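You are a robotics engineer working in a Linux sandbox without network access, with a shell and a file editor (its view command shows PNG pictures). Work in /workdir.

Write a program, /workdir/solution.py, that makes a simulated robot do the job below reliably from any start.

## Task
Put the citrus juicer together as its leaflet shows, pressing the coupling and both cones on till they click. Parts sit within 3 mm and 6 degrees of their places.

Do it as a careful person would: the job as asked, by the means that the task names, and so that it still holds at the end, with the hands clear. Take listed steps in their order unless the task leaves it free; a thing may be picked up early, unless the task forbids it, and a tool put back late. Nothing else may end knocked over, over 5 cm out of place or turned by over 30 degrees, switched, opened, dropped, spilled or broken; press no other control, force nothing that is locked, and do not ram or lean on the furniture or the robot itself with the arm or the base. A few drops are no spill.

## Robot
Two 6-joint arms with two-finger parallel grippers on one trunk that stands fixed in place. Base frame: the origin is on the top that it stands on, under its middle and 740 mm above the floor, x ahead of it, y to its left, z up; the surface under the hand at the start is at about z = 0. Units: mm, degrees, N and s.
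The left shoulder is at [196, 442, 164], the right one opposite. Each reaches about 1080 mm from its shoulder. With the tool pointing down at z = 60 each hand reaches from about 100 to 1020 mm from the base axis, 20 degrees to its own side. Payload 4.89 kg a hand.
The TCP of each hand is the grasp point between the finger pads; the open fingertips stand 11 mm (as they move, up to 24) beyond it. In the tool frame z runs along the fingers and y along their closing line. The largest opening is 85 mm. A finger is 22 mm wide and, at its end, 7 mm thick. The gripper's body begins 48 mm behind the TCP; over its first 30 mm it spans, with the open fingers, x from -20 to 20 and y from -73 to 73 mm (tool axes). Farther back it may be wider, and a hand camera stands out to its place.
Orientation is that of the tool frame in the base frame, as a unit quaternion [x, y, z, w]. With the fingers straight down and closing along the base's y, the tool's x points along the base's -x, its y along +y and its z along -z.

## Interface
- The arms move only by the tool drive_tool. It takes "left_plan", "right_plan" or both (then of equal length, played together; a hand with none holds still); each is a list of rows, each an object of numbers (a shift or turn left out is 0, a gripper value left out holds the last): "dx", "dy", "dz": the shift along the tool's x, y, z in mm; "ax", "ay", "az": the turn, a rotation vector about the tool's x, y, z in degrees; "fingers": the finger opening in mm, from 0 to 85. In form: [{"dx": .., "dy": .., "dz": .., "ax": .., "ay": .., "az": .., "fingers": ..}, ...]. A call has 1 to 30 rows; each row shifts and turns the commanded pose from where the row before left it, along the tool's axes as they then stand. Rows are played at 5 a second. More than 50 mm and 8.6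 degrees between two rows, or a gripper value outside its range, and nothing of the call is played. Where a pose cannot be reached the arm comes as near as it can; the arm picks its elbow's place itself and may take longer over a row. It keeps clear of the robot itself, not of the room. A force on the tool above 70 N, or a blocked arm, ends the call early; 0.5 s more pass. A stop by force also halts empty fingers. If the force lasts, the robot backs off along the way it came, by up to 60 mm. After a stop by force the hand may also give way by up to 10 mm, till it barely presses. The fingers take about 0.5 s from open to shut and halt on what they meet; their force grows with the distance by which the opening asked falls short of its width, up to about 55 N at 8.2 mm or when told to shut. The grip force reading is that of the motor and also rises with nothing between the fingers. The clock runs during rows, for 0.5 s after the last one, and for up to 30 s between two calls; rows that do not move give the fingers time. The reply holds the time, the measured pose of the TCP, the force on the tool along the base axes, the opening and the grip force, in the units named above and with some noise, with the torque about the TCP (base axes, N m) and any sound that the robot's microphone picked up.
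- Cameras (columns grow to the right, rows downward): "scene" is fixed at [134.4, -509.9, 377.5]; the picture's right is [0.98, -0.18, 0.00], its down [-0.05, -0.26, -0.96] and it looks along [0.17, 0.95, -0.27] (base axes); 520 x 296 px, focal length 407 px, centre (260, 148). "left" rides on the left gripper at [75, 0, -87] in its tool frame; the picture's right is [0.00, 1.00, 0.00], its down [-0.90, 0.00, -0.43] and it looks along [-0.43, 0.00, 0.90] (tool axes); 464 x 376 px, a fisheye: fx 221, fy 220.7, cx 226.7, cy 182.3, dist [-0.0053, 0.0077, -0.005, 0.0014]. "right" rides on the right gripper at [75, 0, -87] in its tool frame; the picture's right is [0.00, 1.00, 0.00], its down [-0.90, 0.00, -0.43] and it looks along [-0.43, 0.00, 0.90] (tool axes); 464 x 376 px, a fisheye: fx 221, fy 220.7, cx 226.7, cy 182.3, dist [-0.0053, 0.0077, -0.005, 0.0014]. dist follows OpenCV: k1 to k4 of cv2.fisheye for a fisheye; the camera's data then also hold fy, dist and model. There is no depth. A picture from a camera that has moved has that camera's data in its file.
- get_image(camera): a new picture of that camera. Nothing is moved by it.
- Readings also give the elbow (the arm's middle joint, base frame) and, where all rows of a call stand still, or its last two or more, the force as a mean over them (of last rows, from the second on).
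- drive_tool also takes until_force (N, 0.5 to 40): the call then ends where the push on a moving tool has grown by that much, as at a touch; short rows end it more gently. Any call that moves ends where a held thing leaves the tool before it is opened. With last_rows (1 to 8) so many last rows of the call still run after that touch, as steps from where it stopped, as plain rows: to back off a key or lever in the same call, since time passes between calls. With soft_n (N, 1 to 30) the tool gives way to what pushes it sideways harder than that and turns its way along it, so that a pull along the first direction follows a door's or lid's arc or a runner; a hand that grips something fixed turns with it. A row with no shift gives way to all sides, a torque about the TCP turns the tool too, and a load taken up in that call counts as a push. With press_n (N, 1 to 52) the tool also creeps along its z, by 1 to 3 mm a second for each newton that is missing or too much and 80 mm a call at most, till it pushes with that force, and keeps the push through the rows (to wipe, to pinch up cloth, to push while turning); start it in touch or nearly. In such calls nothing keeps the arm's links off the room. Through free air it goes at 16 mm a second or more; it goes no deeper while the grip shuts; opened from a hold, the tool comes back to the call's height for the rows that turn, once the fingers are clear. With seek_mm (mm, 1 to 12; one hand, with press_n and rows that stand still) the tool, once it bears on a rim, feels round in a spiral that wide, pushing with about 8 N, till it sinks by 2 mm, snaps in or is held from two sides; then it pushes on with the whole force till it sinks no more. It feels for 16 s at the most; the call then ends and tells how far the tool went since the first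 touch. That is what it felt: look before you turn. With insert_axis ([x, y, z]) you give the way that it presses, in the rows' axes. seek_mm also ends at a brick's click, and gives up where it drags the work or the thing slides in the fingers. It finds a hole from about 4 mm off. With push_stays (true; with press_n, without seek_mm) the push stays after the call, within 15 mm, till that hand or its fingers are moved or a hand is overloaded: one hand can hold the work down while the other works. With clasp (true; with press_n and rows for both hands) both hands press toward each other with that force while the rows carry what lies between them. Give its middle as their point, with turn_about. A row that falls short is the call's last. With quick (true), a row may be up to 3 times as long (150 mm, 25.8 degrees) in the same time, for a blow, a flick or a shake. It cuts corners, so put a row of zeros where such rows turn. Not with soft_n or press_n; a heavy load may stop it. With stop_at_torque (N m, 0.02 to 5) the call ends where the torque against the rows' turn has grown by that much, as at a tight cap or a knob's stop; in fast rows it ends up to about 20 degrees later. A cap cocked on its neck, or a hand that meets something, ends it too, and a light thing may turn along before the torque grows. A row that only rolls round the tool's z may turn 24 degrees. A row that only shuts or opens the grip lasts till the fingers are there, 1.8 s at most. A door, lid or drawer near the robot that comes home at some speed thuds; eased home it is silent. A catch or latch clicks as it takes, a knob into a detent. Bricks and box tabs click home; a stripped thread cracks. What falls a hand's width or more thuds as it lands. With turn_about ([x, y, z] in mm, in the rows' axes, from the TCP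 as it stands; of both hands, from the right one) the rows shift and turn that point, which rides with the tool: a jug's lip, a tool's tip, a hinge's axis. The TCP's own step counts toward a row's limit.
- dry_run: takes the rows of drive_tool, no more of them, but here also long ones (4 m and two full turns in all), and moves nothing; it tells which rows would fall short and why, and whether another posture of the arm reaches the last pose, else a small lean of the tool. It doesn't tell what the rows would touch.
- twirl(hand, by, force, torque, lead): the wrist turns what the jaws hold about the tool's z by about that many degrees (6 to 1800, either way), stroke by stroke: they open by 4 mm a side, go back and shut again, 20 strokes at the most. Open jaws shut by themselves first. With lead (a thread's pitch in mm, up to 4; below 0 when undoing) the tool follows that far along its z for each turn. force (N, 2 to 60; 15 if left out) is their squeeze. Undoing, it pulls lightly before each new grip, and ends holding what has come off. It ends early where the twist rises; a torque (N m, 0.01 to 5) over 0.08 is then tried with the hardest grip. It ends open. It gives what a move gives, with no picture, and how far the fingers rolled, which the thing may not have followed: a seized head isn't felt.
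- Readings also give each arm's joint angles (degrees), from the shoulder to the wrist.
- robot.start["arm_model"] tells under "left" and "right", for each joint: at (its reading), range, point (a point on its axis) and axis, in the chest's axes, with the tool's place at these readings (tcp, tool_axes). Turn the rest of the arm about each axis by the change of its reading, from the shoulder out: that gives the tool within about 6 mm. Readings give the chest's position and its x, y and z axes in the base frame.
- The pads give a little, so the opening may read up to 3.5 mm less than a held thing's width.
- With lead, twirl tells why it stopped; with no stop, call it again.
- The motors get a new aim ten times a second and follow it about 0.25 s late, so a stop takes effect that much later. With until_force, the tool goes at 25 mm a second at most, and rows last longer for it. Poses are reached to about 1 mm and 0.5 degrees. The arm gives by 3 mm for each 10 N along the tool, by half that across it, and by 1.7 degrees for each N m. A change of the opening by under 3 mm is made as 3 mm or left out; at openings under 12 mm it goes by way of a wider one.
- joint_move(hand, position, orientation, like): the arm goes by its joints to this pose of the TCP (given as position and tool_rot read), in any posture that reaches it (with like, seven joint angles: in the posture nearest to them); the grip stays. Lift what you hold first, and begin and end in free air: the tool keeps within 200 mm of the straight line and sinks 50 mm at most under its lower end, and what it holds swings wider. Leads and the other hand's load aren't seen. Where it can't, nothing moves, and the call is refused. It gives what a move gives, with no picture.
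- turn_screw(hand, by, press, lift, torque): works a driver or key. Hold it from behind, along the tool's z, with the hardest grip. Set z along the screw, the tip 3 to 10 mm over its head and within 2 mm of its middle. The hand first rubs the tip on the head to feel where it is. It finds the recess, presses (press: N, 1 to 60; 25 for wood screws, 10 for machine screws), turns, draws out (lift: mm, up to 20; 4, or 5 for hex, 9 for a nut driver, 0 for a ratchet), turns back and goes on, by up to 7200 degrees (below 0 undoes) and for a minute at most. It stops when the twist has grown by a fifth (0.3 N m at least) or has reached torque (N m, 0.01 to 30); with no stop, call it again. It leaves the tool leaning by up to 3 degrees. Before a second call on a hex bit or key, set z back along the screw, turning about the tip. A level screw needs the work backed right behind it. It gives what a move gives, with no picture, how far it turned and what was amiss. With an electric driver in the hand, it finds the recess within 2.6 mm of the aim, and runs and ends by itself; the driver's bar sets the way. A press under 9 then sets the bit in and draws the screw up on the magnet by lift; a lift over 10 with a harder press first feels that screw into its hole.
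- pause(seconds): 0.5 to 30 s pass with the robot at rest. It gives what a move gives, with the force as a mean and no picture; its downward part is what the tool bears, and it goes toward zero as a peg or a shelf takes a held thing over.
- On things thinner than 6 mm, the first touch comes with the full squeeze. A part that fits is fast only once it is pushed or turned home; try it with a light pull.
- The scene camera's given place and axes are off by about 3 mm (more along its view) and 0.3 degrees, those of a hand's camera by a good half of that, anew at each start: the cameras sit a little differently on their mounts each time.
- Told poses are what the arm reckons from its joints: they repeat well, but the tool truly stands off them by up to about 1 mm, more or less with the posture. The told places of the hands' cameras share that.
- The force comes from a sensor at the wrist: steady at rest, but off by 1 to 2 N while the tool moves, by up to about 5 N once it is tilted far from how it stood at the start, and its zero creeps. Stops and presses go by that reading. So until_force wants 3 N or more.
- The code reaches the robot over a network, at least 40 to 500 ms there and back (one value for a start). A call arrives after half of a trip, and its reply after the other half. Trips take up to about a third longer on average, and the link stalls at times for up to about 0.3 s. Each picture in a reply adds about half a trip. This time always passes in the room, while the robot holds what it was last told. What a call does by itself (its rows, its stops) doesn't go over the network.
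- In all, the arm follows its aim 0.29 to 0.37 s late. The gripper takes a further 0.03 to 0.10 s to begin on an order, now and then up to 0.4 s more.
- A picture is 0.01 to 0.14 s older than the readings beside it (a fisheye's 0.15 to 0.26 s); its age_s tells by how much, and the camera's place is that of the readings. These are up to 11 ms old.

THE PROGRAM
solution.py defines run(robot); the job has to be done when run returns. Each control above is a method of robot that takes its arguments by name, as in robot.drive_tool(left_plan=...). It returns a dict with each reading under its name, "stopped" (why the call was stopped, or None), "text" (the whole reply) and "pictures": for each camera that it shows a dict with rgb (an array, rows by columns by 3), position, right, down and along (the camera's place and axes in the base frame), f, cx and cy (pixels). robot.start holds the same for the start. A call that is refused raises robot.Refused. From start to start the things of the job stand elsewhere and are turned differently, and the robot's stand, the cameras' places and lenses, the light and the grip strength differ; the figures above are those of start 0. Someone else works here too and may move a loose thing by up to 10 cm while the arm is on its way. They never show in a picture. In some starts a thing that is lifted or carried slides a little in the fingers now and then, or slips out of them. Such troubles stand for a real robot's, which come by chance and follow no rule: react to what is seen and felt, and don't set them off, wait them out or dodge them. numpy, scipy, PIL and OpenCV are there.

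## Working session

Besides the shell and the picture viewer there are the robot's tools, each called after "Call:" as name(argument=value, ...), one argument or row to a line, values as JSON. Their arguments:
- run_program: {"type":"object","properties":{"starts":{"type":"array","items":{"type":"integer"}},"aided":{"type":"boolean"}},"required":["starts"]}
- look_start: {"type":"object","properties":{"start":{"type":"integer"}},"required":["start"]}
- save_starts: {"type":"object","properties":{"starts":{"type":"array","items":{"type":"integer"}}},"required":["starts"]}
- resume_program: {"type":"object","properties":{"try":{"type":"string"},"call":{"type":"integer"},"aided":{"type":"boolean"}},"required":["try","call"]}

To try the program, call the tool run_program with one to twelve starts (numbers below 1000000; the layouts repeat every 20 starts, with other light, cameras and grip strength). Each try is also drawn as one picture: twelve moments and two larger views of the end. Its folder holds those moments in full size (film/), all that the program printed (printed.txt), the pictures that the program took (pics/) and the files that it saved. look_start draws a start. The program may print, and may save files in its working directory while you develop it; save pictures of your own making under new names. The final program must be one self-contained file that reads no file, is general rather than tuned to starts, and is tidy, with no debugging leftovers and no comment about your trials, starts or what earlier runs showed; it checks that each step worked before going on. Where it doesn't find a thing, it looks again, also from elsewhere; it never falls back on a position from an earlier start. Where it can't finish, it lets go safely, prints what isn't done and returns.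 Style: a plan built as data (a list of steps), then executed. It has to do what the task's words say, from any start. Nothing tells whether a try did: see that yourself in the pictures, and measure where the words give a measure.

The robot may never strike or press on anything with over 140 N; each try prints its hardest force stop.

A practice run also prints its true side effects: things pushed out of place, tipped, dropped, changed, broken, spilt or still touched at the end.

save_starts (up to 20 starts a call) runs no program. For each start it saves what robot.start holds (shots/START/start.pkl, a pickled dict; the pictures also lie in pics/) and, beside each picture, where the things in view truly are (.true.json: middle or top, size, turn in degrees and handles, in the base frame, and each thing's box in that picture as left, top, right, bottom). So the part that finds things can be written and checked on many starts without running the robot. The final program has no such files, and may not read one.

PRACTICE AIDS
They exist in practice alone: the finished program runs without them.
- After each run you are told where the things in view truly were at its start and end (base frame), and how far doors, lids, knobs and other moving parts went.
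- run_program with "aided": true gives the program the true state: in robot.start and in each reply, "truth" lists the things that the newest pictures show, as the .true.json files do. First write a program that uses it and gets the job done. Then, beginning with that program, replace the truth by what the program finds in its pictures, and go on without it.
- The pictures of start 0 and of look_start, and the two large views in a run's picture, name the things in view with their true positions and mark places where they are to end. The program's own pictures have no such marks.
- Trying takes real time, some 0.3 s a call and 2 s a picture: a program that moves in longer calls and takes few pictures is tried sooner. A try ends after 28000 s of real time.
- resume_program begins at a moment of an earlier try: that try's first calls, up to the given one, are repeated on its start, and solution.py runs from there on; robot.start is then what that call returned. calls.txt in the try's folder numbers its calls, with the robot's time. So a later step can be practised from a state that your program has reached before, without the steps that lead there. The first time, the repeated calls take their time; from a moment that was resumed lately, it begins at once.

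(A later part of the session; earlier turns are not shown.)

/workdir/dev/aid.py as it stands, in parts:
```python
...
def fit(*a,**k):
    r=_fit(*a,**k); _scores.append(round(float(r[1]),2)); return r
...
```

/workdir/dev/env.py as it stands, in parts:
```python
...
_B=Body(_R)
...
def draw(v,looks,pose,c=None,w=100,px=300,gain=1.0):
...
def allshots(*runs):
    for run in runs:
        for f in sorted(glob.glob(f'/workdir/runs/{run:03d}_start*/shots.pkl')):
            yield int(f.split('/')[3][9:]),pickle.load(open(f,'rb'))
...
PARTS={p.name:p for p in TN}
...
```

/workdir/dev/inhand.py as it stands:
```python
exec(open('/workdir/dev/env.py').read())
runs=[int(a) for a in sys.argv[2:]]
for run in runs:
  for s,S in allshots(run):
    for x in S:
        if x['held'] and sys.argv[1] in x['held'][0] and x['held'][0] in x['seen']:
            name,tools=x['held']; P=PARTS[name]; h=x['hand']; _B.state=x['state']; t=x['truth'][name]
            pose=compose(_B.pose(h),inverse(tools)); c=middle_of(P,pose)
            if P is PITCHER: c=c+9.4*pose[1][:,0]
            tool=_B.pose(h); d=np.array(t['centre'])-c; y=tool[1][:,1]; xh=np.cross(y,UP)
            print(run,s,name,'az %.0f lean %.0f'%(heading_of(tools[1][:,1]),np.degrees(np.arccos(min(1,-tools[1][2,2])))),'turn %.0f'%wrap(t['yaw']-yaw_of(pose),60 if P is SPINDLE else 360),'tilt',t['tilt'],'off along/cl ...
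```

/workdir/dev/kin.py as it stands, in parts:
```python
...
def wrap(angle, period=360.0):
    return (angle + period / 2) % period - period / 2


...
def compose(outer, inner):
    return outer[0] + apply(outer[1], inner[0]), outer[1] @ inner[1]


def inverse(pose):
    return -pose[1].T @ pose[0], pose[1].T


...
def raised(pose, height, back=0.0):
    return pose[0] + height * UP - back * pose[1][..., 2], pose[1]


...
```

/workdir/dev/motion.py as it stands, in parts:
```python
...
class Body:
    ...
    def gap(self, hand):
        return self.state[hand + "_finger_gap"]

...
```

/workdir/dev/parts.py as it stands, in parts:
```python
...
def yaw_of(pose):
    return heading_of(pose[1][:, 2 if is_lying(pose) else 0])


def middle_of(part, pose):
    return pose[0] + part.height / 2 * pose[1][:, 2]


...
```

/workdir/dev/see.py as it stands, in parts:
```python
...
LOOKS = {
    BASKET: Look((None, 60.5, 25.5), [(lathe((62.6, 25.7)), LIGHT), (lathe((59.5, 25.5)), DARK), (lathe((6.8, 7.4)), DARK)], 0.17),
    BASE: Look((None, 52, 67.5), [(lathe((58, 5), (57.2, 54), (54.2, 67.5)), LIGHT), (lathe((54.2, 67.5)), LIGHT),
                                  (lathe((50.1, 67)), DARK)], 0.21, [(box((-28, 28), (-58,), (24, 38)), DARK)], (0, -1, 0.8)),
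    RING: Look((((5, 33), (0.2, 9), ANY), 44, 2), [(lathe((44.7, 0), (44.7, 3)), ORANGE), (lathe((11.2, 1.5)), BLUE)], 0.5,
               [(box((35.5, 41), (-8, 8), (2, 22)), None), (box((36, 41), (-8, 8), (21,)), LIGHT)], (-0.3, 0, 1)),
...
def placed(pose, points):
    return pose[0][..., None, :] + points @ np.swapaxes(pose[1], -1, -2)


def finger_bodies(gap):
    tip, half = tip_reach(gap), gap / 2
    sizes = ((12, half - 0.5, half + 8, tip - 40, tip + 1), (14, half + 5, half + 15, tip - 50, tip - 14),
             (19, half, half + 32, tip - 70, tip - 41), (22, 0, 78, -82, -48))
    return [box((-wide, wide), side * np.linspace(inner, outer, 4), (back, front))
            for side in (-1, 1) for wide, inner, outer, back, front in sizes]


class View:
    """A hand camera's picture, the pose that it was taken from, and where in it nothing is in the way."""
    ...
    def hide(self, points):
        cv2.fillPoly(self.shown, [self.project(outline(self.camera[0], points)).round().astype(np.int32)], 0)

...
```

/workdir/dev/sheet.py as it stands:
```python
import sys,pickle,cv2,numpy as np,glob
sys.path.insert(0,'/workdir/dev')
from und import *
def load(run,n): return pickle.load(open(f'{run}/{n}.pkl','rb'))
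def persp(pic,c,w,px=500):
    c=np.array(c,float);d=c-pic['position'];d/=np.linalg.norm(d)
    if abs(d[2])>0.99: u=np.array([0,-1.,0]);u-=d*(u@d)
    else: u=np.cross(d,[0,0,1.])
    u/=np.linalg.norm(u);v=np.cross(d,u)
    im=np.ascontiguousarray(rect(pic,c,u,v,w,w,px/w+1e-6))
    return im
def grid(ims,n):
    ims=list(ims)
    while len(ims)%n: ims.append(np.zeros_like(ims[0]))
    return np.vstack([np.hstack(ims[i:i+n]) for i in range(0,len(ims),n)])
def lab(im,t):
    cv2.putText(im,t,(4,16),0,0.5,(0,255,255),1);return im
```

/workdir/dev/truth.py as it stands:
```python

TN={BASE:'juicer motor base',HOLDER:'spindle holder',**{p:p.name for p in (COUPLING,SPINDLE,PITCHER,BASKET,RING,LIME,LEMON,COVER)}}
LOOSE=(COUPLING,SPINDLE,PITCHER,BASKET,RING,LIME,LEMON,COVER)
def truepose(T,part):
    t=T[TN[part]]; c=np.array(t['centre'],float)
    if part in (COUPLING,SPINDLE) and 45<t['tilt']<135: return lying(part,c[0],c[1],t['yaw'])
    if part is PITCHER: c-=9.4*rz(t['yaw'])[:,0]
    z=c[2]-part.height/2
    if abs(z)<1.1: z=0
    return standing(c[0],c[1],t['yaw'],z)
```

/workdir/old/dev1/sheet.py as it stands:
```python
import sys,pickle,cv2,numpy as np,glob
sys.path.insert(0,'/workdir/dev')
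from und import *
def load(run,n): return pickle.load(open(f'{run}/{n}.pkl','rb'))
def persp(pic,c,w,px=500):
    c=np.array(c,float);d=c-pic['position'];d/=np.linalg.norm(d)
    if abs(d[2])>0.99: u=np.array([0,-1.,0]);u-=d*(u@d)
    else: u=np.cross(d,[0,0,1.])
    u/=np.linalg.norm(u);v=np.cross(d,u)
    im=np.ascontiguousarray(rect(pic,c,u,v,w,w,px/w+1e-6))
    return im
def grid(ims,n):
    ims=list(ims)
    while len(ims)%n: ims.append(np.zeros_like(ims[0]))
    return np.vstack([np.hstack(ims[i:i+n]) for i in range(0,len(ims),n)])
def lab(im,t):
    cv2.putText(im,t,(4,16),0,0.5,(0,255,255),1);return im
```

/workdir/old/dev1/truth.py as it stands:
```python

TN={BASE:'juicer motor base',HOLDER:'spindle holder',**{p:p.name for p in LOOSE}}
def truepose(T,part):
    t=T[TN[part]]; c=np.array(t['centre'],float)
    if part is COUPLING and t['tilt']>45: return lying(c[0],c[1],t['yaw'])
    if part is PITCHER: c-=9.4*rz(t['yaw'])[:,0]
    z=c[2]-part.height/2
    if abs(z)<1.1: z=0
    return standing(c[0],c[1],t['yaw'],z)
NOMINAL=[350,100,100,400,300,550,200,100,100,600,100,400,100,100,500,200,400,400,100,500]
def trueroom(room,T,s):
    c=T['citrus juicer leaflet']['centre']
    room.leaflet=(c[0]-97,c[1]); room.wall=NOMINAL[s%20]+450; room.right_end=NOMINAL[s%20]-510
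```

```bash
cd /workdir && python3 dev/lg.py 26 7,8,10,11,12,14 | cut -c1-420; python3 dev/lg.py 26 9,13 | cut -c1-330 | awk 'NR<=48'
```

```text
===== 7
gather | track base T 0.31 at [138.6 144.1 37. ] yaw 84 ERR [-2.4 -1.9 -0. ] yaw -108 | track base T 0.23 at [138.6 144.1 37. ] yaw -164 ERR [-2.4 -1.9 -0. ] yaw 4 | 
50 COUPLING: | l L31 | s6.9 | press_home coupling | heard snap | 
154 SPINDLE: | r L0 | s0.6 | 
201 PITCHER: | r L0 | s1.1 | 
259 BASKET: | r L0 | s11.4 | tap_about | s1.2 | 
329 RING: | r L0 | track basket T 0.5 at [138.8 146.3 119. ] yaw 0 ERR [-2.2 0.3 0. ] yaw 77 | s-0.3 | 
380 LIME: | r L0 | track basket T 0.54 at [137.7 145.5 119. ] yaw 0 ERR [-2.3 -0.5 0. ] yaw 77 | s14.4 | tap_about | s2.0 | press_home lime | heard snap | 
470 LEMON: | r L0 | s1.3 | press_home lemon | heard snap | 
553 COVER: | r L20 | s0.9 | DONE | cpu 15
===== 8
gather | 
57 COUPLING: | read_coupling [0.75, 0.49, 0.48] F at [168.6 216.1 11. ] yaw 125 lying ERR [-0.4 -0.9 0. ] yaw 1 tilt 91 | r stage [215. 240. 11.] L0 | set_down coupling | r L45 | s9.2 | heard snap | 
193 SPINDLE: | r L0 | s0.5 | 
248 PITCHER: | r L0 | s0.6 | 
312 BASKET: | r L0 | s1.3 | 
380 RING: | r L0 | s0.1 | 
431 LIME: | l L0 | s1.3 | heard snap | 
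501 LEMON: | r L0 | s1.5 | press_home lemon | heard snap | 
   587 STOPPED stopped in row 3 (right hand): the held thing left the tool | 
599 COVER: | r L0 | s1.2 | DONE | cpu 16
===== 10
gather | r stage [320. -210. 0.] L0 | set_down lime | 
68 COUPLING: | r L38 | s5.5 | heard snap | 
129 SPINDLE: | r L0 | s0.2 | 
167 PITCHER: | l L0 | s31.3 | tap_about | s0.6 | 
263 BASKET: | r L0 | heard thud | 
   283 STOPPED stopped in row 3 (right hand): the held thing left the tool | 
   283 Trying again: the right arm was stopped on its way. | put_back basket | retrieve basket | search basket | find basket T at [443.3 -49.5 13. ] yaw 0 ERR [-0.7 0.5 0. ] yaw -89 | l L0 | s10.6 | tap_about | s0.7 | 
355 RING: | r L0 | s0.1 | 
394 LIME: | l L0 | s1.9 | press_home lime | heard snap | 
470 LEMON: | r L0 | s1.2 | heard snap | 
522 COVER: | l L20 | s0.8 | DONE | cpu 21
===== 11
gather | l stage [230. 60. 0.] L0 | set_down cover | 
101 COUPLING: | l stage [245. 180. 11.] L0 | set_down coupling | r L45 | track coupling F 0.02 at [260. 183.3 11. ] yaw 0 lying ERR [85. -23.7 0. ] yaw 101 tilt 90 | 
   164 Trying again: the coupling has moved. | r L45 | track coupling F 0.07 at [260. 183.3 11. ] yaw 0 lying ERR [85. -23.7 0. ] yaw 101 tilt 90 | find coupling T at [175.1 206.6 11. ] yaw -10 lying ERR [0.1 -0.4 0. ] yaw 91 tilt 90 | l L59 | s6.8 | heard snap | 
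239 SPINDLE: | l L50 | s0.2 | 
280 PITCHER: | l stage [530. 30. 0.] L24 | set_down pitcher | r L0 | s31.7 | tap_about | s1.2 | 
409 BASKET: | r L0 | s10.1 | tap_about | s0.3 | 
456 RING: | l L30 | s0.6 | 
502 LIME: | r L10 | s1.1 | press_home lime | heard snap | 
580 LEMON: | r L10 | s1.2 | press_home lemon | heard snap | 
648 COVER: | r L0 | s1.3 | DONE | cpu 23
===== 12
gather | track base F 0.0 at [344.1 51.8 37. ] yaw 0 ERR [78.1 3.8 0. ] yaw 56 | track base F 0.03 at [344.1 51.8 37. ] yaw 0 ERR [78.1 3.8 0. ] yaw 56 | NOROUTE | 
76 COUPLING: | r L38 | s6.9 | heard snap | 
146 SPINDLE: | l L0 | s0.3 | 
189 PITCHER: | r L0 | s30.2 | tap_about | s-0.0 | 
244 BASKET: | l L0 | s10.4 | tap_about | s1.2 | 
292 RING: | r L0 | s0.4 | 
339 LIME: | l L0 | s1.4 | press_home lime | heard snap | 
405 LEMON: | r L0 | s1.4 | press_home lemon | heard snap | 
   468 STOPPED stopped in row 3 (right hand): the held thing left the tool | 
479 COVER: | r L0 | s1.3 | DONE | cpu 25
===== 14
gather | 
52 COUPLING: | l L45 | track coupling F 0.23 at [412.6 156.3 11. ] yaw -141 lying ERR [36.6 89.3 0. ] yaw -113 tilt 90 | 
   75 Trying again: the coupling has moved. | l L45 | track coupling F 0.01 at [412.6 156.3 11. ] yaw -141 lying ERR [36.6 89.3 0. ] yaw -113 tilt 90 | find coupling F at [412.6 156.3 11. ] yaw -141 lying ERR [36.6 89.3 0. ] yaw -113 tilt 90 | search coupling | find coupling T at [375.8 66.8 11. ] yaw 62 lying ERR [-0.2 -0.2 0. ] yaw 90 tilt 90 | l L31 | s5.6 | heard snap | 
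152 SPINDLE: | l L10 | s-0.2 | 
196 PITCHER: | l L0 | s29.9 | tap_about | s-0.1 | 
249 BASKET: | l L0 | s1.0 | 
302 RING: | l L0 | s0.1 | 
345 LIME: | l L10 | s1.1 | press_home lime | heard snap | 
417 LEMON: | l L0 | s1.4 | heard snap | 
467 COVER: | l L0 | s1.3 | DONE | cpu 13
===== 9
gather | 
52 COUPLING: | r stage [245. 270. 11.] L0 | NOROUTE | set_down coupling | l L45 | s9.1 | heard snap | 
173 SPINDLE: | l L0 | s2.2 | 
221 PITCHER: | l L0 | s30.2 | tap_about | s0.2 | 
297 BASKET: | l L0 | 
   308 STOPPED stopped in row 4 (left hand): the held thing left the tool | 
   308 Trying again: the left arm was stopped on its way. | put_back basket | retrieve basket | search basket | find basket T at [419.1 357.7 13. ] yaw 0 ERR [-0.9 -0.3 0. ] yaw 91 | l L0 | track basket F 0.07 at [419.6 357.3 13. ] yaw 0 ERR [65.6 19.3 0. ] yaw 91 | 
   324 Trying again: the basket has moved. | l L0 | track basket F 0.07 at [419.6 357.3 13. ] yaw 0 ERR [65.6 19.3 0. ] yaw 91 | find basket T at [353.3 337.8 13. ] yaw 0 ERR [-0.7 -0.2 0. ] yaw 91 | l L0 | s10.1 | tap_about | s0.4 | 
372 RING: | l L0 | s5.0 | slide 0.0 | tap_about | s4.9 | s4.9 | s5.1 | s5.1 | s5.1 | s5.0 | s5.1 | s5.0 | s5.1 | s5.1 | 
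   544 Trying again: the ring didn't go in. | put_back ring | set_down ring | heard thud | 
   548 STOPPED stopped in row 6 (left hand): the held thing left the tool | 
   548 Trying again: the left arm was stopped on its way. | put_back ring | retrieve ring | search ring | find ring T at [444.3 224.3 11.5] yaw 64 ERR [-1.7 -6.7 8.5] yaw 57 tilt 166 | track ring F 0.42 at [444.3 224.3 11.5] yaw 64 ERR [-1.7 -6.7 8.5] yaw 57 tilt 166 | track ring F 0.47 at [444.3 224.3 11.5] yaw 64 ERR [-1.7 -6.
   666 Trying again: the fingers didn't get hold of the ring. | track ring T 0.52 at [443.5 230. 11.5] yaw -104 ERR [-2.5 -1. 8.5] yaw -111 tilt 166 | track ring T 0.53 at [443.5 230.4 11.5] yaw -98 ERR [-2.5 -0.6 8.5] yaw -105 tilt 166 | l L0 | track ring F 0.48 at [443.5 230.4 11.5] yaw -98 ERR [-2.5 -0.6 8.5] yaw -105 tilt 16
   800 Trying again: the fingers didn't get hold of the ring. | track ring F 0.47 at [443.3 227.8 11.5] yaw -164 ERR [-2.7 -3.2 8.5] yaw -171 tilt 166 | track ring F 0.43 at [443.3 227.8 11.5] yaw -164 ERR [-2.7 -3.2 8.5] yaw -171 tilt 166 | find ring F at [443.3 227.8 11.5] yaw -164 ERR [-2.7 -3.2 8.5] yaw -171 tilt 166 | track
   908 Trying again: the fingers didn't get hold of the ring. | track ring F 0.3 at [443.2 227.3 11.5] yaw -56 ERR [-2.8 -3.7 8.5] yaw -63 tilt 166 | track ring F 0.42 at [443.2 227.3 11.5] yaw -56 ERR [-2.8 -3.7 8.5] yaw -63 tilt 166 | find ring F at [443.2 227.3 11.5] yaw -56 ERR [-2.8 -3.7 8.5] yaw -63 tilt 166 | track ring T
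   1019 Trying again: the fingers didn't get hold of the ring. | track ring F 0.44 at [441.9 228.3 11.5] yaw 32 ERR [-4.1 -2.7 8.5] yaw 25 tilt 166 | track ring T 0.52 at [443.9 229.8 11.5] yaw 48 ERR [-2.1 -1.2 8.5] yaw 41 tilt 166 | track ring F 0.42 at [443.9 229.8 11.5] yaw 48 ERR [-2.1 -1.2 8.5] yaw 41 tilt 166 | track ring
   1129 Trying again: the fingers didn't get hold of the ring. | track ring T 0.51 at [446.6 234.9 11.5] yaw -12 ERR [0.6 4.9 8.5] yaw -19 tilt 166 | track ring F 0.31 at [446.6 234.9 11.5] yaw -12 ERR [0.6 4.9 8.5] yaw -19 tilt 166 | track ring F 0.39 at [446.6 234.9 11.5] yaw -12 ERR [0.6 4.9 8.5] yaw -19 tilt 166 | find ring 
   1180 Trying again: the ring has moved. | l L0 | track ring T 0.62 at [443.7 227.1 11.5] yaw 146 ERR [-2.3 -2.9 8.5] yaw 139 tilt 166 | track ring F 0.47 at [443.7 227.1 11.5] yaw 146 ERR [-2.3 -2.9 8.5] yaw 139 tilt 166 | 
   1185 Trying again: the ring has moved. | l L0 | track ring T 0.62 at [443.4 227.8 11.5] yaw 146 ERR [-2.6 -2.2 8.5] yaw 139 tilt 166 | track ring F 0.48 at [443.4 227.8 11.5] yaw 146 ERR [-2.6 -2.2 8.5] yaw 139 tilt 166 | 
   1191 Trying again: the ring has moved. | l L0 | track ring T 0.62 at [443.7 227.8 11.5] yaw 146 ERR [-2.3 -2.2 8.5] yaw 139 tilt 166 | track ring F 0.49 at [443.7 227.8 11.5] yaw 146 ERR [-2.3 -2.2 8.5] yaw 139 tilt 166 | 
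   1196 Trying again: the ring has moved. | l L0 | track ring T 0.62 at [443.7 227.3 11.5] yaw 146 ERR [-2.3 -2.7 8.5] yaw 139 tilt 166 | track ring F 0.48 at [443.7 227.3 11.5] yaw 146 ERR [-2.3 -2.7 8.5] yaw 139 tilt 166 | 
   1202 Trying again: the ring has moved. | 
   1202 TROUBLE twelve tries have failed | cpu 61
===== 13
gather | 
46 COUPLING: | r L38 | track coupling F 0.02 at [298.4 -27.3 11. ] yaw 139 lying ERR [-48.6 -15.3 0. ] yaw -94 tilt 90 | 
   68 Trying again: the coupling has moved. | r L31 | track coupling F -0.02 at [298.4 -27.3 11. ] yaw 139 lying ERR [-48.6 -15.3 0. ] yaw -94 tilt 90 | find coupling T at [348.5 -12. 11. ] yaw -37 lying ERR [1.5 -0. 0. ] yaw 90 tilt 90 | r L38 | s7.9 | heard snap | 
139 SPINDLE: | r L0 | s1.1 | 
180 PITCHER: | l L0 | heard thud | 
   202 STOPPED stopped in row 3 (left hand): the held thing left the tool | 
   202 Trying again: the left arm was stopped on its way. | put_back pitcher | retrieve pitcher | search pitcher | find pitcher T at [376.9 350.6 30. ] yaw 28 ERR [-0.8 0. 0. ] yaw 0 | r L0 | s30.3 | tap_about | s0.1 | 
279 BASKET: | l L0 | s10.7 | tap_about | s1.2 | 
341 RING: | r L0 | s8.6 | slide 0.0 | tap_about | s5.3 | s5.0 | s8.3 | s7.7 | s8.0 | s5.2 | s8.1 | s8.0 | s5.0 | s7.8 | s7.8 | s8.2 | s4.9 | s7.7 | s8.1 | s4.9 | s8.0 | s7.9 | s7.6 | s4.8 | s8.1 | s6.4 | s8.8 | s7.2 | s8.4 | 
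   621 Trying again: the ring didn't go in. | put_back ring | set_down ring | r L0 | heard thud | 
   652 STOPPED stopped in row 12 (right hand): the held thing left the tool | 
   652 Trying again: the right arm was stopped on its way. | put_back ring | retrieve ring | search ring | find ring T at [424.5 -63.3 11.5] yaw 56 ERR [0.5 -2.3 0. ] yaw 2 | r L0 | 
   683 STOPPED stopped in row 3 (right hand): the held thing left the tool | 
   683 Trying again: the right arm was stopped on its way. | put_back ring | retrieve ring | search ring | find ring T at [435.8 -48.3 11.5] yaw 56 ERR [1.8 -0.3 0. ] yaw 2 | r L0 | s6.2 | slide 2.8 | tap_about | 
   852 Trying again: the ring sits askew. | l L0 | s0.2 | 
896 LIME: | r L0 | heard thud | 
   920 STOPPED stopped in row 4 (right hand): the held thing left the tool | 
   920 Trying again: the right arm was stopped on its way. | put_back lime | retrieve lime | search lime | find lime F at [309.9 26. 170.1] yaw 22 ERR [83.9 168. 155.1] yaw -111 tilt 115 | NOROUTE | find lime F at [309.9 26. 170.1] yaw 22 ERR [83.9 168. 155.1] yaw -111 tilt 115 | find lime T at [220. -140.2 17. ] yaw 0 ERR [-6. 
   1014 Trying again: the lime has moved. | r L0 | track lime T 0.6 at [223.2 -143.2 17. ] yaw 0 ERR [-2.8 -1.2 2. ] yaw -133 tilt 115 | track lime F 0.52 at [223.2 -143.2 17. ] yaw 0 ERR [-2.8 -1.2 2. ] yaw -133 tilt 115 | 
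   1021 Trying again: the lime has moved. | r L0 | track lime T 0.6 at [224.1 -144.6 17. ] yaw 0 ERR [-1.9 -2.6 2. ] yaw -133 tilt 115 | track lime F 0.49 at [224.1 -144.6 17. ] yaw 0 ERR [-1.9 -2.6 2. ] yaw -133 tilt 115 | 
   1029 Trying again: the lime has moved. | r L0 | track lime T 0.59 at [223.7 -144. 17. ] yaw 0 ERR [-2.3 -2. 2. ] yaw -133 tilt 115 | track lime F 0.53 at [223.7 -144. 17. ] yaw 0 ERR [-2.3 -2. 2. ] yaw -133 tilt 115 | 
   1036 Trying again: the lime has moved. | r L0 | track lime T 0.6 at [224.1 -144.2 17. ] yaw 0 ERR [-1.9 -2.2 2. ] yaw -133 tilt 115 | track lime F 0.5 at [224.1 -144.2 17. ] yaw 0 ERR [-1.9 -2.2 2. ] yaw -133 tilt 115 | 
   1044 Trying again: the lime has moved. | r L0 | track lime T 0.6 at [223.5 -143.8 17. ] yaw 0 ERR [-2.5 -1.8 2. ] yaw -133 tilt 115 | track lime F 0.5 at [223.5 -143.8 17. ] yaw 0 ERR [-2.5 -1.8 2. ] yaw -133 tilt 115 | 
```

```bash
cd /workdir && python3 dev/lg.py 26 9 355 450 . | cut -c1-150 | head -60; python3 dev/inhand.py "ring" 26
```

```text
===== 9
355 . [354.9 537.6 142.4] [0.4 -0.5 10.1] 22.1
356 . [355. 537.5 142.7] [-0.2 -0.2 1.5] 22.1
356 sink short 10.1
356 tap_about
358 . [353.6 537.7 141.6] [-0.2 0. -0.5] 22.1
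360 . [353.4 537.4 133. ] [0.2 0.1 0.5] 22.1
360 sink short 0.4
362 grip l 30 -> 30.4 [353.4 537.4 133. ] [-0.2 0. 0. ]
364 check_seat basket
372 track basket T 0.58 at [353.9 535.9 119. ] yaw 0 ERR [-0.1 -0.1 0. ] yaw 90
372 fit ring
372 pick ring
372 choose left seat lean 0 w 6
376 track ring T 0.9 at [409.2 214. 11.5] yaw 8 ERR [-0.8 0. 0. ] yaw 0
379 track ring T 0.89 at [409.4 214. 11.5] yaw 8 ERR [-0.6 0. 0. ] yaw 0
385 grip l 0 -> 6.1 [447.3 219.7 39.1] [-0.1 -0.2 -0.1]
388 insert ring
392 track basket T 0.53 at [354.1 535.9 119. ] yaw 0 ERR [0.1 -0.1 0. ] yaw 90
402 . [383.8 560. 153.1] [0.1 -0.1 0.4] 6.1
402 push
403 . [383.8 560. 153.1] [-0.3 -0.5 2.7] 6.1
404 . [383.9 560. 153.1] [-1.1 -1.1 5.5] 6.1
405 . [383.9 560. 153.1] [0. -0.2 0.1] 6.1
405 sink short 5.0
406 slide 0.0
406 tap_about
408 . [383.9 560. 153.1] [-0.7 -0.7 2.5] 6.1
410 . [383.9 559.3 153.3] [0.3 -0.5 3. ] 6.1
412 . [384.5 560. 153.3] [-0.1 -0.4 2.1] 6.1
415 . [382.9 559.5 153.3] [-0.2 -0.2 1.6] 6.1
417 . [384.9 558.7 153.3] [-0.6 -0.5 2.4] 6.1
419 . [383.6 560.8 153.2] [-1. -0.7 3. ] 6.1
421 . [383.5 558.6 153.3] [-0.2 0.2 1.1] 6.1
423 . [384.9 560.2 153.3] [-0.8 -0.1 2.5] 6.1
426 . [382.8 560.3 153.4] [-0.1 0. 1.5] 6.1
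428 . [384.6 558.1 153.3] [-0.4 0.2 1.4] 6.1
430 . [384.3 561.1 153.3] [-0.5 -0.6 2.3] 6.1
432 . [382.7 558.7 153.4] [-0.3 -0.3 0.8] 6.1
434 . [385.1 559.2 153.3] [-0.3 0.1 1.4] 6.1
436 . [382.6 560.7 153.4] [-0.1 -0.5 1.2] 6.1
439 . [383.4 558. 153.2] [-0.1 -0.2 1. ] 6.1
441 . [385.1 561.1 153.5] [-0.2 0.2 1.9] 6.1
443 . [382.1 559.9 153.1] [0.3 -0.4 0. ] 6.1
445 . [385.3 558. 153.3] [-0.2 -0.5 1.8] 6.1
447 . [383.5 561.7 153.3] [0.1 0.1 0.8] 6.1
449 . [382.6 558.2 153.3] [0.2 0. 1.2] 6.1
26 10 pulp control ring az -0 lean 0 turn 0 tilt 0 off along/closing/z [-0.2  0.5 -0.4] gap 6.1
26 11 pulp control ring az 180 lean 30 turn -0 tilt 0 off along/closing/z [-0.1 -0.6 -0.3] gap 6.0
26 12 pulp control ring az -0 lean 0 turn -0 tilt 0 off along/closing/z [-0.   0.1 -0.2] gap 6.1
26 13 pulp control ring az -0 lean 0 turn 0 tilt 0 off along/closing/z [-0.9  0.6 -0. ] gap 6.1
26 13 pulp control ring az -0 lean 0 turn 0 tilt 3 off along/closing/z [-0.4 -0.4 -3.1] gap 6.1
26 13 pulp control ring az 180 lean 0 turn -0 tilt 0 off along/closing/z [ 1.3  0.1 -0.4] gap 6.1
26 13 pulp control ring az 180 lean 0 turn -0 tilt 0 off along/closing/z [ 1.5 -0.2 -5.9] gap 6.1
26 13 pulp control ring az -0 lean 0 turn 0 tilt 0 off along/closing/z [ 0.3 -0.3  0.3] gap 6.1
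26 14 pulp control ring az 180 lean 0 turn 0 tilt 0 off along/closing/z [0.6 0.  0. ] gap 5.9
26 7 pulp control ring az 180 lean 0 turn -0 tilt 0 off along/closing/z [0.1 0.5 0.1] gap 6.0
26 8 pulp control ring az 180 lean 0 turn 0 tilt 0 off along/closing/z [ 0.5 -0.3 -0.3] gap 5.9
26 9 pulp control ring az 180 lean 0 turn -0 tilt 1 off along/closing/z [ 0.4 -0.  -5.7] gap 6.1
26 9 pulp control ring az 180 lean 0 turn -0 tilt 0 off along/closing/z [ 0.7 -0.2 -4.4] gap 6.1
```

```bash
cd /workdir && python3 dev/lg.py 26 13 318 420 . | cut -c1-150 | head -60;  python3 dev/lg.py 26 13 700 896 f | cut -c1-150 | head -40
```

```text
===== 13
318 . [409. 100.4 143.4] [0.5 0.7 2.3] 21.6
319 . [409.7 100.4 143. ] [0.5 1.8 6.5] 21.6
320 . [409.8 100.7 142.8] [1.1 1.9 9.1] 21.6
322 . [409.1 101. 143.3] [0.4 0.4 1.8] 21.6
322 sink short 10.7
322 tap_about
324 . [408.3 100.8 143.4] [-0.3 -0.6 2.8] 21.6
326 . [409.3 99.7 143.5] [-0.3 0.4 2.4] 21.6
329 . [409.2 100.8 142.2] [-0.1 0.4 -0.6] 21.6
331 . [409.5 100.8 133.8] [0.2 0.2 0.5] 21.6
331 sink short 1.2
332 grip l 30 -> 31.0 [409.5 100.8 133.7] [-0.1 0.2 -0.3]
334 check_seat basket
341 track basket T 0.53 at [409.5 100.5 119. ] yaw 0 ERR [-0.5 -0.5 0. ] yaw 83
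341 fit ring
341 pick ring
341 choose right seat lean 0 w 6
347 track ring T 0.88 at [231.8 -226.2 11.5] yaw 54 ERR [-1.2 -1.2 0. ] yaw -1
350 track ring T 0.86 at [232.2 -226.1 11.5] yaw 54 ERR [-0.8 -1.1 0. ] yaw -1
356 grip r 0 -> 6.1 [255. -194.5 38.8] [-0.2 0.5 0.3]
359 insert ring
369 track basket T 0.47 at [408.5 99.5 119. ] yaw 0 ERR [-1.5 -1.5 0. ] yaw 83
380 . [416.4 137.1 156.6] [-0.4 0. -0.3] 6.1
380 push
381 . [416.1 136.4 156.5] [0. 0.5 -0.2] 6.1
382 . [416.2 136.5 156.5] [-0.7 0.7 2.4] 6.1
383 . [416.2 136.5 156.4] [-0.8 0.7 4.9] 6.1
384 . [416.3 135.5 156.5] [-0.2 0.5 0.5] 6.1
384 sink short 8.6
385 slide 0.0
385 tap_about
388 . [416.2 137. 156.3] [-0.2 0.1 0.6] 6.1
390 . [416.2 136.4 156.3] [-0.3 0.5 1.5] 6.1
393 . [417.1 137.5 156.2] [0. 1.4 2.2] 6.1
395 . [415.3 136.6 156.4] [-0.1 0.1 1.2] 6.1
397 . [417.1 136.3 156.3] [-0.4 0.8 2. ] 6.1
400 . [416.1 137.9 156.2] [-0.3 0.1 1.5] 6.1
402 . [415.4 136.1 156.2] [-0.8 0.7 2.2] 6.1
404 . [417.9 137.3 155.5] [-0.7 0.3 0.3] 6.1
406 . [417.9 137.5 153.2] [0.2 0.3 0.6] 6.1
406 push
407 . [417.9 137.5 153.2] [0. 0.1 2.6] 6.1
408 . [417.9 137.5 153.2] [-0.7 -0.5 4.9] 6.1
410 . [417.9 137.5 153.2] [0.2 0.2 0.4] 6.1
410 sink short 5.3
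412 . [414.8 137. 156.2] [-0.2 1.1 2.5] 6.1
414 . [416.7 135.3 156.2] [-0.5 0.3 3.4] 6.1
416 . [416.3 138. 156. ] [-0.1 0.3 2.6] 6.1
419 . [414.9 135.6 156.3] [-0.3 0.1 3.2] 6.1
===== 13
701 track ring T 0.8 at [433.7 -49.1 11.5] yaw 54 ERR [-0.3 -1.1 0. ] yaw 0
701 choose right seat lean 0 w 6
708 track ring T 0.87 at [435.2 -48.8 11.5] yaw 54 ERR [1.2 -0.8 0. ] yaw 0
710 track ring T 0.86 at [434.9 -48.5 11.5] yaw 54 ERR [0.9 -0.5 0. ] yaw 0
716 grip r 0 -> 6.1 [457.9 -17.9 38.8] [-0.7 0.8 0.9]
720 insert ring
724 track basket T 0.36 at [410.6 99.5 119. ] yaw 0 ERR [1.6 -0.5 0. ] yaw 83
734 push
738 sink short 6.2
739 slide 2.8
739 tap_about
843 grip r 14 -> 14.0 [419.9 133.4 152.6] [-0.9 0.7 0.4]
845 check_seat ring
852 track ring T 0.77 at [410.6 95.7 120.5] yaw 78 ERR [0.6 -1.3 -0.5] yaw 0
852 Trying again: the ring sits askew.
852 pick ring
852 choose left seat lean 0 w 6
861 track ring T 0.89 at [410.1 96.3 120.5] yaw 78 ERR [0.1 -0.7 -0.5] yaw 0
864 track ring T 0.87 at [410.2 96.3 120.5] yaw 78 ERR [0.2 -0.7 -0.5] yaw 0
870 grip l 0 -> 6.1 [418. 133.8 149.1] [0.2 0.3 -0.3]
874 insert ring
877 track basket T 0.53 at [409.2 97.2 119. ] yaw 0 ERR [-0.8 -0.8 0. ] yaw 87
889 sink short 0.2
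891 grip l 14 -> 14.0 [416.8 134.8 149.1] [0.7 0. -0.6]
892 check_seat ring
896 track ring T 0.84 at [409.2 97.4 120.5] yaw 78 ERR [0.2 -0.6 -0.5] yaw 0
896 fit lime
896 pick lime
896 choose right seat lean 0 w 36
```

```bash
cd /workdir && cat > /tmp/h2.py <<'E'
exec(open('/workdir/dev/env.py').read())
ims=[]
for run in (26,):
  for s,S in allshots(run):
    for x in S:
        if x['held'] and x['held'][0] in x['seen'] and 'ring' in x['held'][0]:
            name,tools=x['held']; P=PARTS[name]; h=x['hand']; _B.state=x['state']; t=x['truth'][name]
            pose=compose(_B.pose(h),inverse(tools)); c=middle_of(P,pose)
            d=np.array(t['centre'])-c
            v=View(x['pic'],_B.pose(h),x['mount'])
            for b in finger_bodies(_B.gap(h)): v.hide(placed(v.tool,b))
            p1,s1=fit([v],LOOKS[P].outlines,raised(pose,-4),[[0,0,7,0,0,0]])
            p3,s3=fit([v],LOOKS[P].outlines,raised(pose,-4),np.eye(3,6)*[[2],[2],[7]])
            print(x['tag'][-8:],run,s,'true',d.round(1),t['tilt'],t['foot_top_z'],'1dof %.1f (%.2f)'%(p1[0][2]-pose[0][2],s1),'3dof',(p3[0]-pose[0]).round(1),'%.2f'%s3)
            if 'slide' in x['tag']: ims.append(draw(v,LOOKS[P].outlines,p1,pose[0],w=140,px=380))
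cv2.imwrite('/tmp/h2.png',np.hstack(ims[:4]))
E
python3 /tmp/h2.py
```

```text
 inspect 26 10 true [ 0.   0.5 -0.4] 0 [190.0, 213.0] 1dof 0.6 (0.85) 3dof [-0.2  0.1  0.8] 0.85
 inspect 26 11 true [-0.5  0.2 -0.3] 0 [156.0, 180.0] 1dof 2.6 (0.82) 3dof [0.4 0.3 1.7] 0.84
 inspect 26 12 true [ 0.  -0.1 -0.2] 0 [189.0, 212.0] 1dof 1.2 (0.68) 3dof [0.3 1.3 1.3] 0.85
 inspect 26 13 true [-0.8  0.8 -0. ] 0 [189.0, 213.0] 1dof 1.0 (0.76) 3dof [-0.8 -0.3  1.4] 0.84
ng slide 26 13 true [-0.5 -0.3 -3.1] 3 [112.0, 140.0] 1dof 1.1 (0.62) 3dof [-1.7 -0.5  1.8] 0.81
 inspect 26 13 true [-1.3  0.2 -0.4] 0 [182.0, 205.0] 1dof 1.8 (0.61) 3dof [-0.6 -0.3  0.9] 0.63
ng slide 26 13 true [-1.4  0.5 -5.9] 0 [109.0, 132.0] 1dof -2.8 (0.78) 3dof [ 0.   0.2 -2.7] 0.78
 inspect 26 13 true [ 0.2 -0.3  0.3] 0 [193.0, 217.0] 1dof 1.0 (0.77) 3dof [-0.9 -0.1  1.4] 0.84
 inspect 26 14 true [-0.5  0.3  0. ] 0 [190.0, 214.0] 1dof 1.4 (0.83) 3dof [-0.   0.2  1.3] 0.83
 inspect 26 7 true [0.5 0.  0.1] 0 [187.0, 210.0] 1dof 0.7 (0.82) 3dof [-0.3 -0.5  0.7] 0.85
 inspect 26 8 true [-0.4 -0.4 -0.3] 0 [175.0, 199.0] 1dof 0.8 (0.84) 3dof [-0.  -0.4  0.5] 0.85
 inspect 26 9 true [-0.2  0.3 -5.7] 1 [178.0, 203.0] 1dof -5.0 (0.80) 3dof [-0.4  0.5 -5.6] 0.82
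ng slide 26 9 true [-0.3  0.7 -4.4] 0 [109.0, 132.0] 1dof -2.0 (0.82) 3dof [-0.3 -0.1 -2.6] 0.82
```

View /tmp/h2.png

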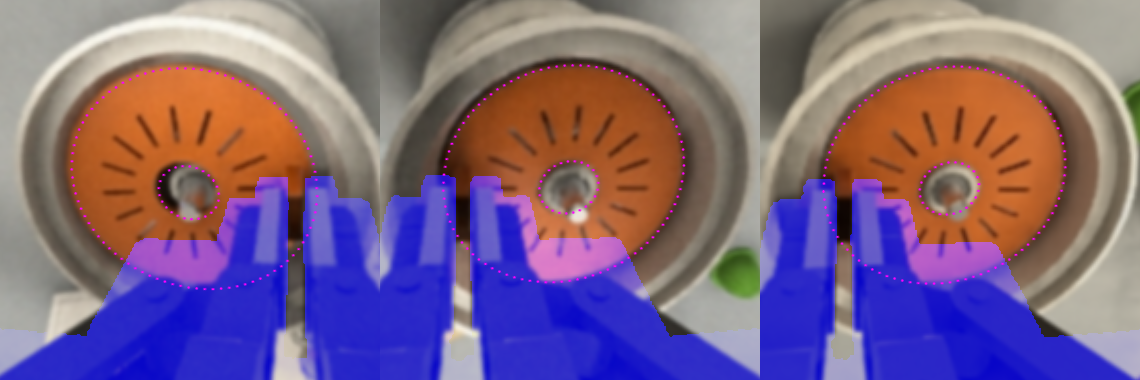

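```bash
cd /workdir && python3 dev/lg.py 26 10 0 400 f | grep -E 'base|pitcher' | cut -c1-130 | head -40; cat > /tmp/h1.py <<'E'
exec(open('/workdir/dev/env.py').read())
for run in (24,25,26):
  for s,S in allshots(run):
    row=[];last=None
    for x in S:
        if 'juice pitcher' in x['seen'] and x['truth']['juice pitcher']['centre'][2]==92 and not (x['held'] and 'pitcher' in x['held'][0]):
            b=x['truth']['juicer motor base']['yaw']; r=x['truth'].get('pulp control ring')
            cur=(int(wrap(x['truth']['juice pitcher']['yaw']-b)),int(wrap(r['yaw']-b)) if r and r['centre'][2]==121 else None)
            if cur!=last: row.append((x['tag'].split()[0][4:],cur,'est base %d pitcher %d'%(wrap(yaw_of(x['where']['motor base'])-b),wrap(yaw_of(x['where']['juice pitcher'])-b))))
            last=cur
    print(run,s,row)
E
python3 /tmp/h1.py
```

```text
26 track base T 0.38 at [394. 119. 37.] yaw 76 ERR [-1. -1. 0.] yaw -1
29 track base T 0.37 at [394. 119. 37.] yaw 76 ERR [-1. -1. 0.] yaw -1
96 track base T 0.74 at [395.3 119.2 37. ] yaw 76 ERR [0.3 -0.8 0. ] yaw -1
150 track base T 0.75 at [395.6 119. 37. ] yaw 76 ERR [0.6 -1. 0. ] yaw -1
167 track base T 0.78 at [395.6 119. 37. ] yaw 76 ERR [0.6 -1. 0. ] yaw -1
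167 fit pitcher
167 pick pitcher
178 track pitcher T 0.49 at [422.2 272.3 30. ] yaw 0 ERR [-0.4 0.1 0. ] yaw 1
180 track pitcher T 0.5 at [422.5 272.5 30. ] yaw 0 ERR [-0.1 0.3 0. ] yaw 1
188 insert pitcher
193 track base T 0.66 at [394.7 118.7 37. ] yaw 76 ERR [-0.3 -1.3 0. ] yaw -1
259 check_seat pitcher
263 track pitcher T 0.23 at [394. 118.7 92. ] yaw 72 ERR [-1.1 -1.3 0. ] yaw 0
317 track base T 0.61 at [393.8 119. 37. ] yaw 76 ERR [-1.2 -1. 0. ] yaw -1
24 0 [('pitcher', (-1, None), 'est base -2 pitcher -2'), ('ring', (-1, -2), 'est base -2 pitcher -2'), ('lemon', (-2, -2), 'est base -2 pitcher -2')]
24 1 [('pitcher', (0, None), 'est base 0 pitcher 0'), ('ring', (0, 0), 'est base 0 pitcher 0'), ('cover', (1, 0), 'est base 0 pitcher 0')]
24 2 [('pitcher', (-3, None), 'est base -2 pitcher -2'), ('ring', (-3, -2), 'est base -2 pitcher -2')]
24 3 [('pitcher', (1, None), 'est base 1 pitcher 1'), ('basket', (0, None), 'est base 1 pitcher 1'), ('ring', (0, 1), 'est base 1 pitcher 1')]
25 0 [('pitcher', (1, None), 'est base 0 pitcher 0'), ('ring', (1, 0), 'est base 0 pitcher 0')]
25 11 []
25 3 [('pitcher', (0, None), 'est base 1 pitcher 1'), ('ring', (0, 1), 'est base 1 pitcher 1')]
25 4 [('pitcher', (0, None), 'est base -1 pitcher -1'), ('ring', (0, -1), 'est base -1 pitcher -1')]
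25 5 [('pitcher', (-1, None), 'est base -1 pitcher -1'), ('ring', (-1, 6), 'est base -1 pitcher -1'), ('ring', (-1, None), 'est base -1 pitcher -1'), ('ring', (-1, -1), 'est base -1 pitcher -1'), ('cover', (2, 40), 'est base -1 pitcher -1')]
25 6 [('pitcher', (-1, None), 'est base -1 pitcher -1'), ('ring', (-1, 0), 'est base -1 pitcher -1')]
26 10 [('pitcher', (-5, None), 'est base -1 pitcher -1'), ('ring', (-5, -5), 'est base -1 pitcher -5')]
26 11 [('pitcher', (0, None), 'est base 1 pitcher 1'), ('basket', (1, None), 'est base 1 pitcher 1'), ('ring', (1, 1), 'est base 1 pitcher 1')]
26 12 [('pitcher', (1, None), 'est base 1 pitcher 1'), ('ring', (1, 1), 'est base 1 pitcher 1'), ('lemon', (0, 1), 'est base 1 pitcher 1')]
26 13 [('pitcher', (0, None), 'est base 0 pitcher 0'), ('ring', (0, 0), 'est base 0 pitcher 0'), ('ring', (-3, 0), 'est base 0 pitcher 0'), ('ring', (-3, None), 'est base 0 pitcher 0'), ('ring', (-3, 0), 'est base 0 pitcher 0')]
26 14 [('pitcher', (1, None), 'est base -1 pitcher -1'), ('ring', (1, 1), 'est base -1 pitcher 1')]
26 7 [('pitcher', (1, None), 'est base 1 pitcher 1'), ('ring', (1, 2), 'est base 1 pitcher 1')]
26 8 [('pitcher', (-1, None), 'est base 0 pitcher 0'), ('ring', (-1, 0), 'est base 0 pitcher 0')]
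26 9 [('pitcher', (1, None), 'est base 1 pitcher 1'), ('ring', (1, 1), 'est base 1 pitcher 1'), ('ring', (-1, None), 'est base 1 pitcher 1')]
```

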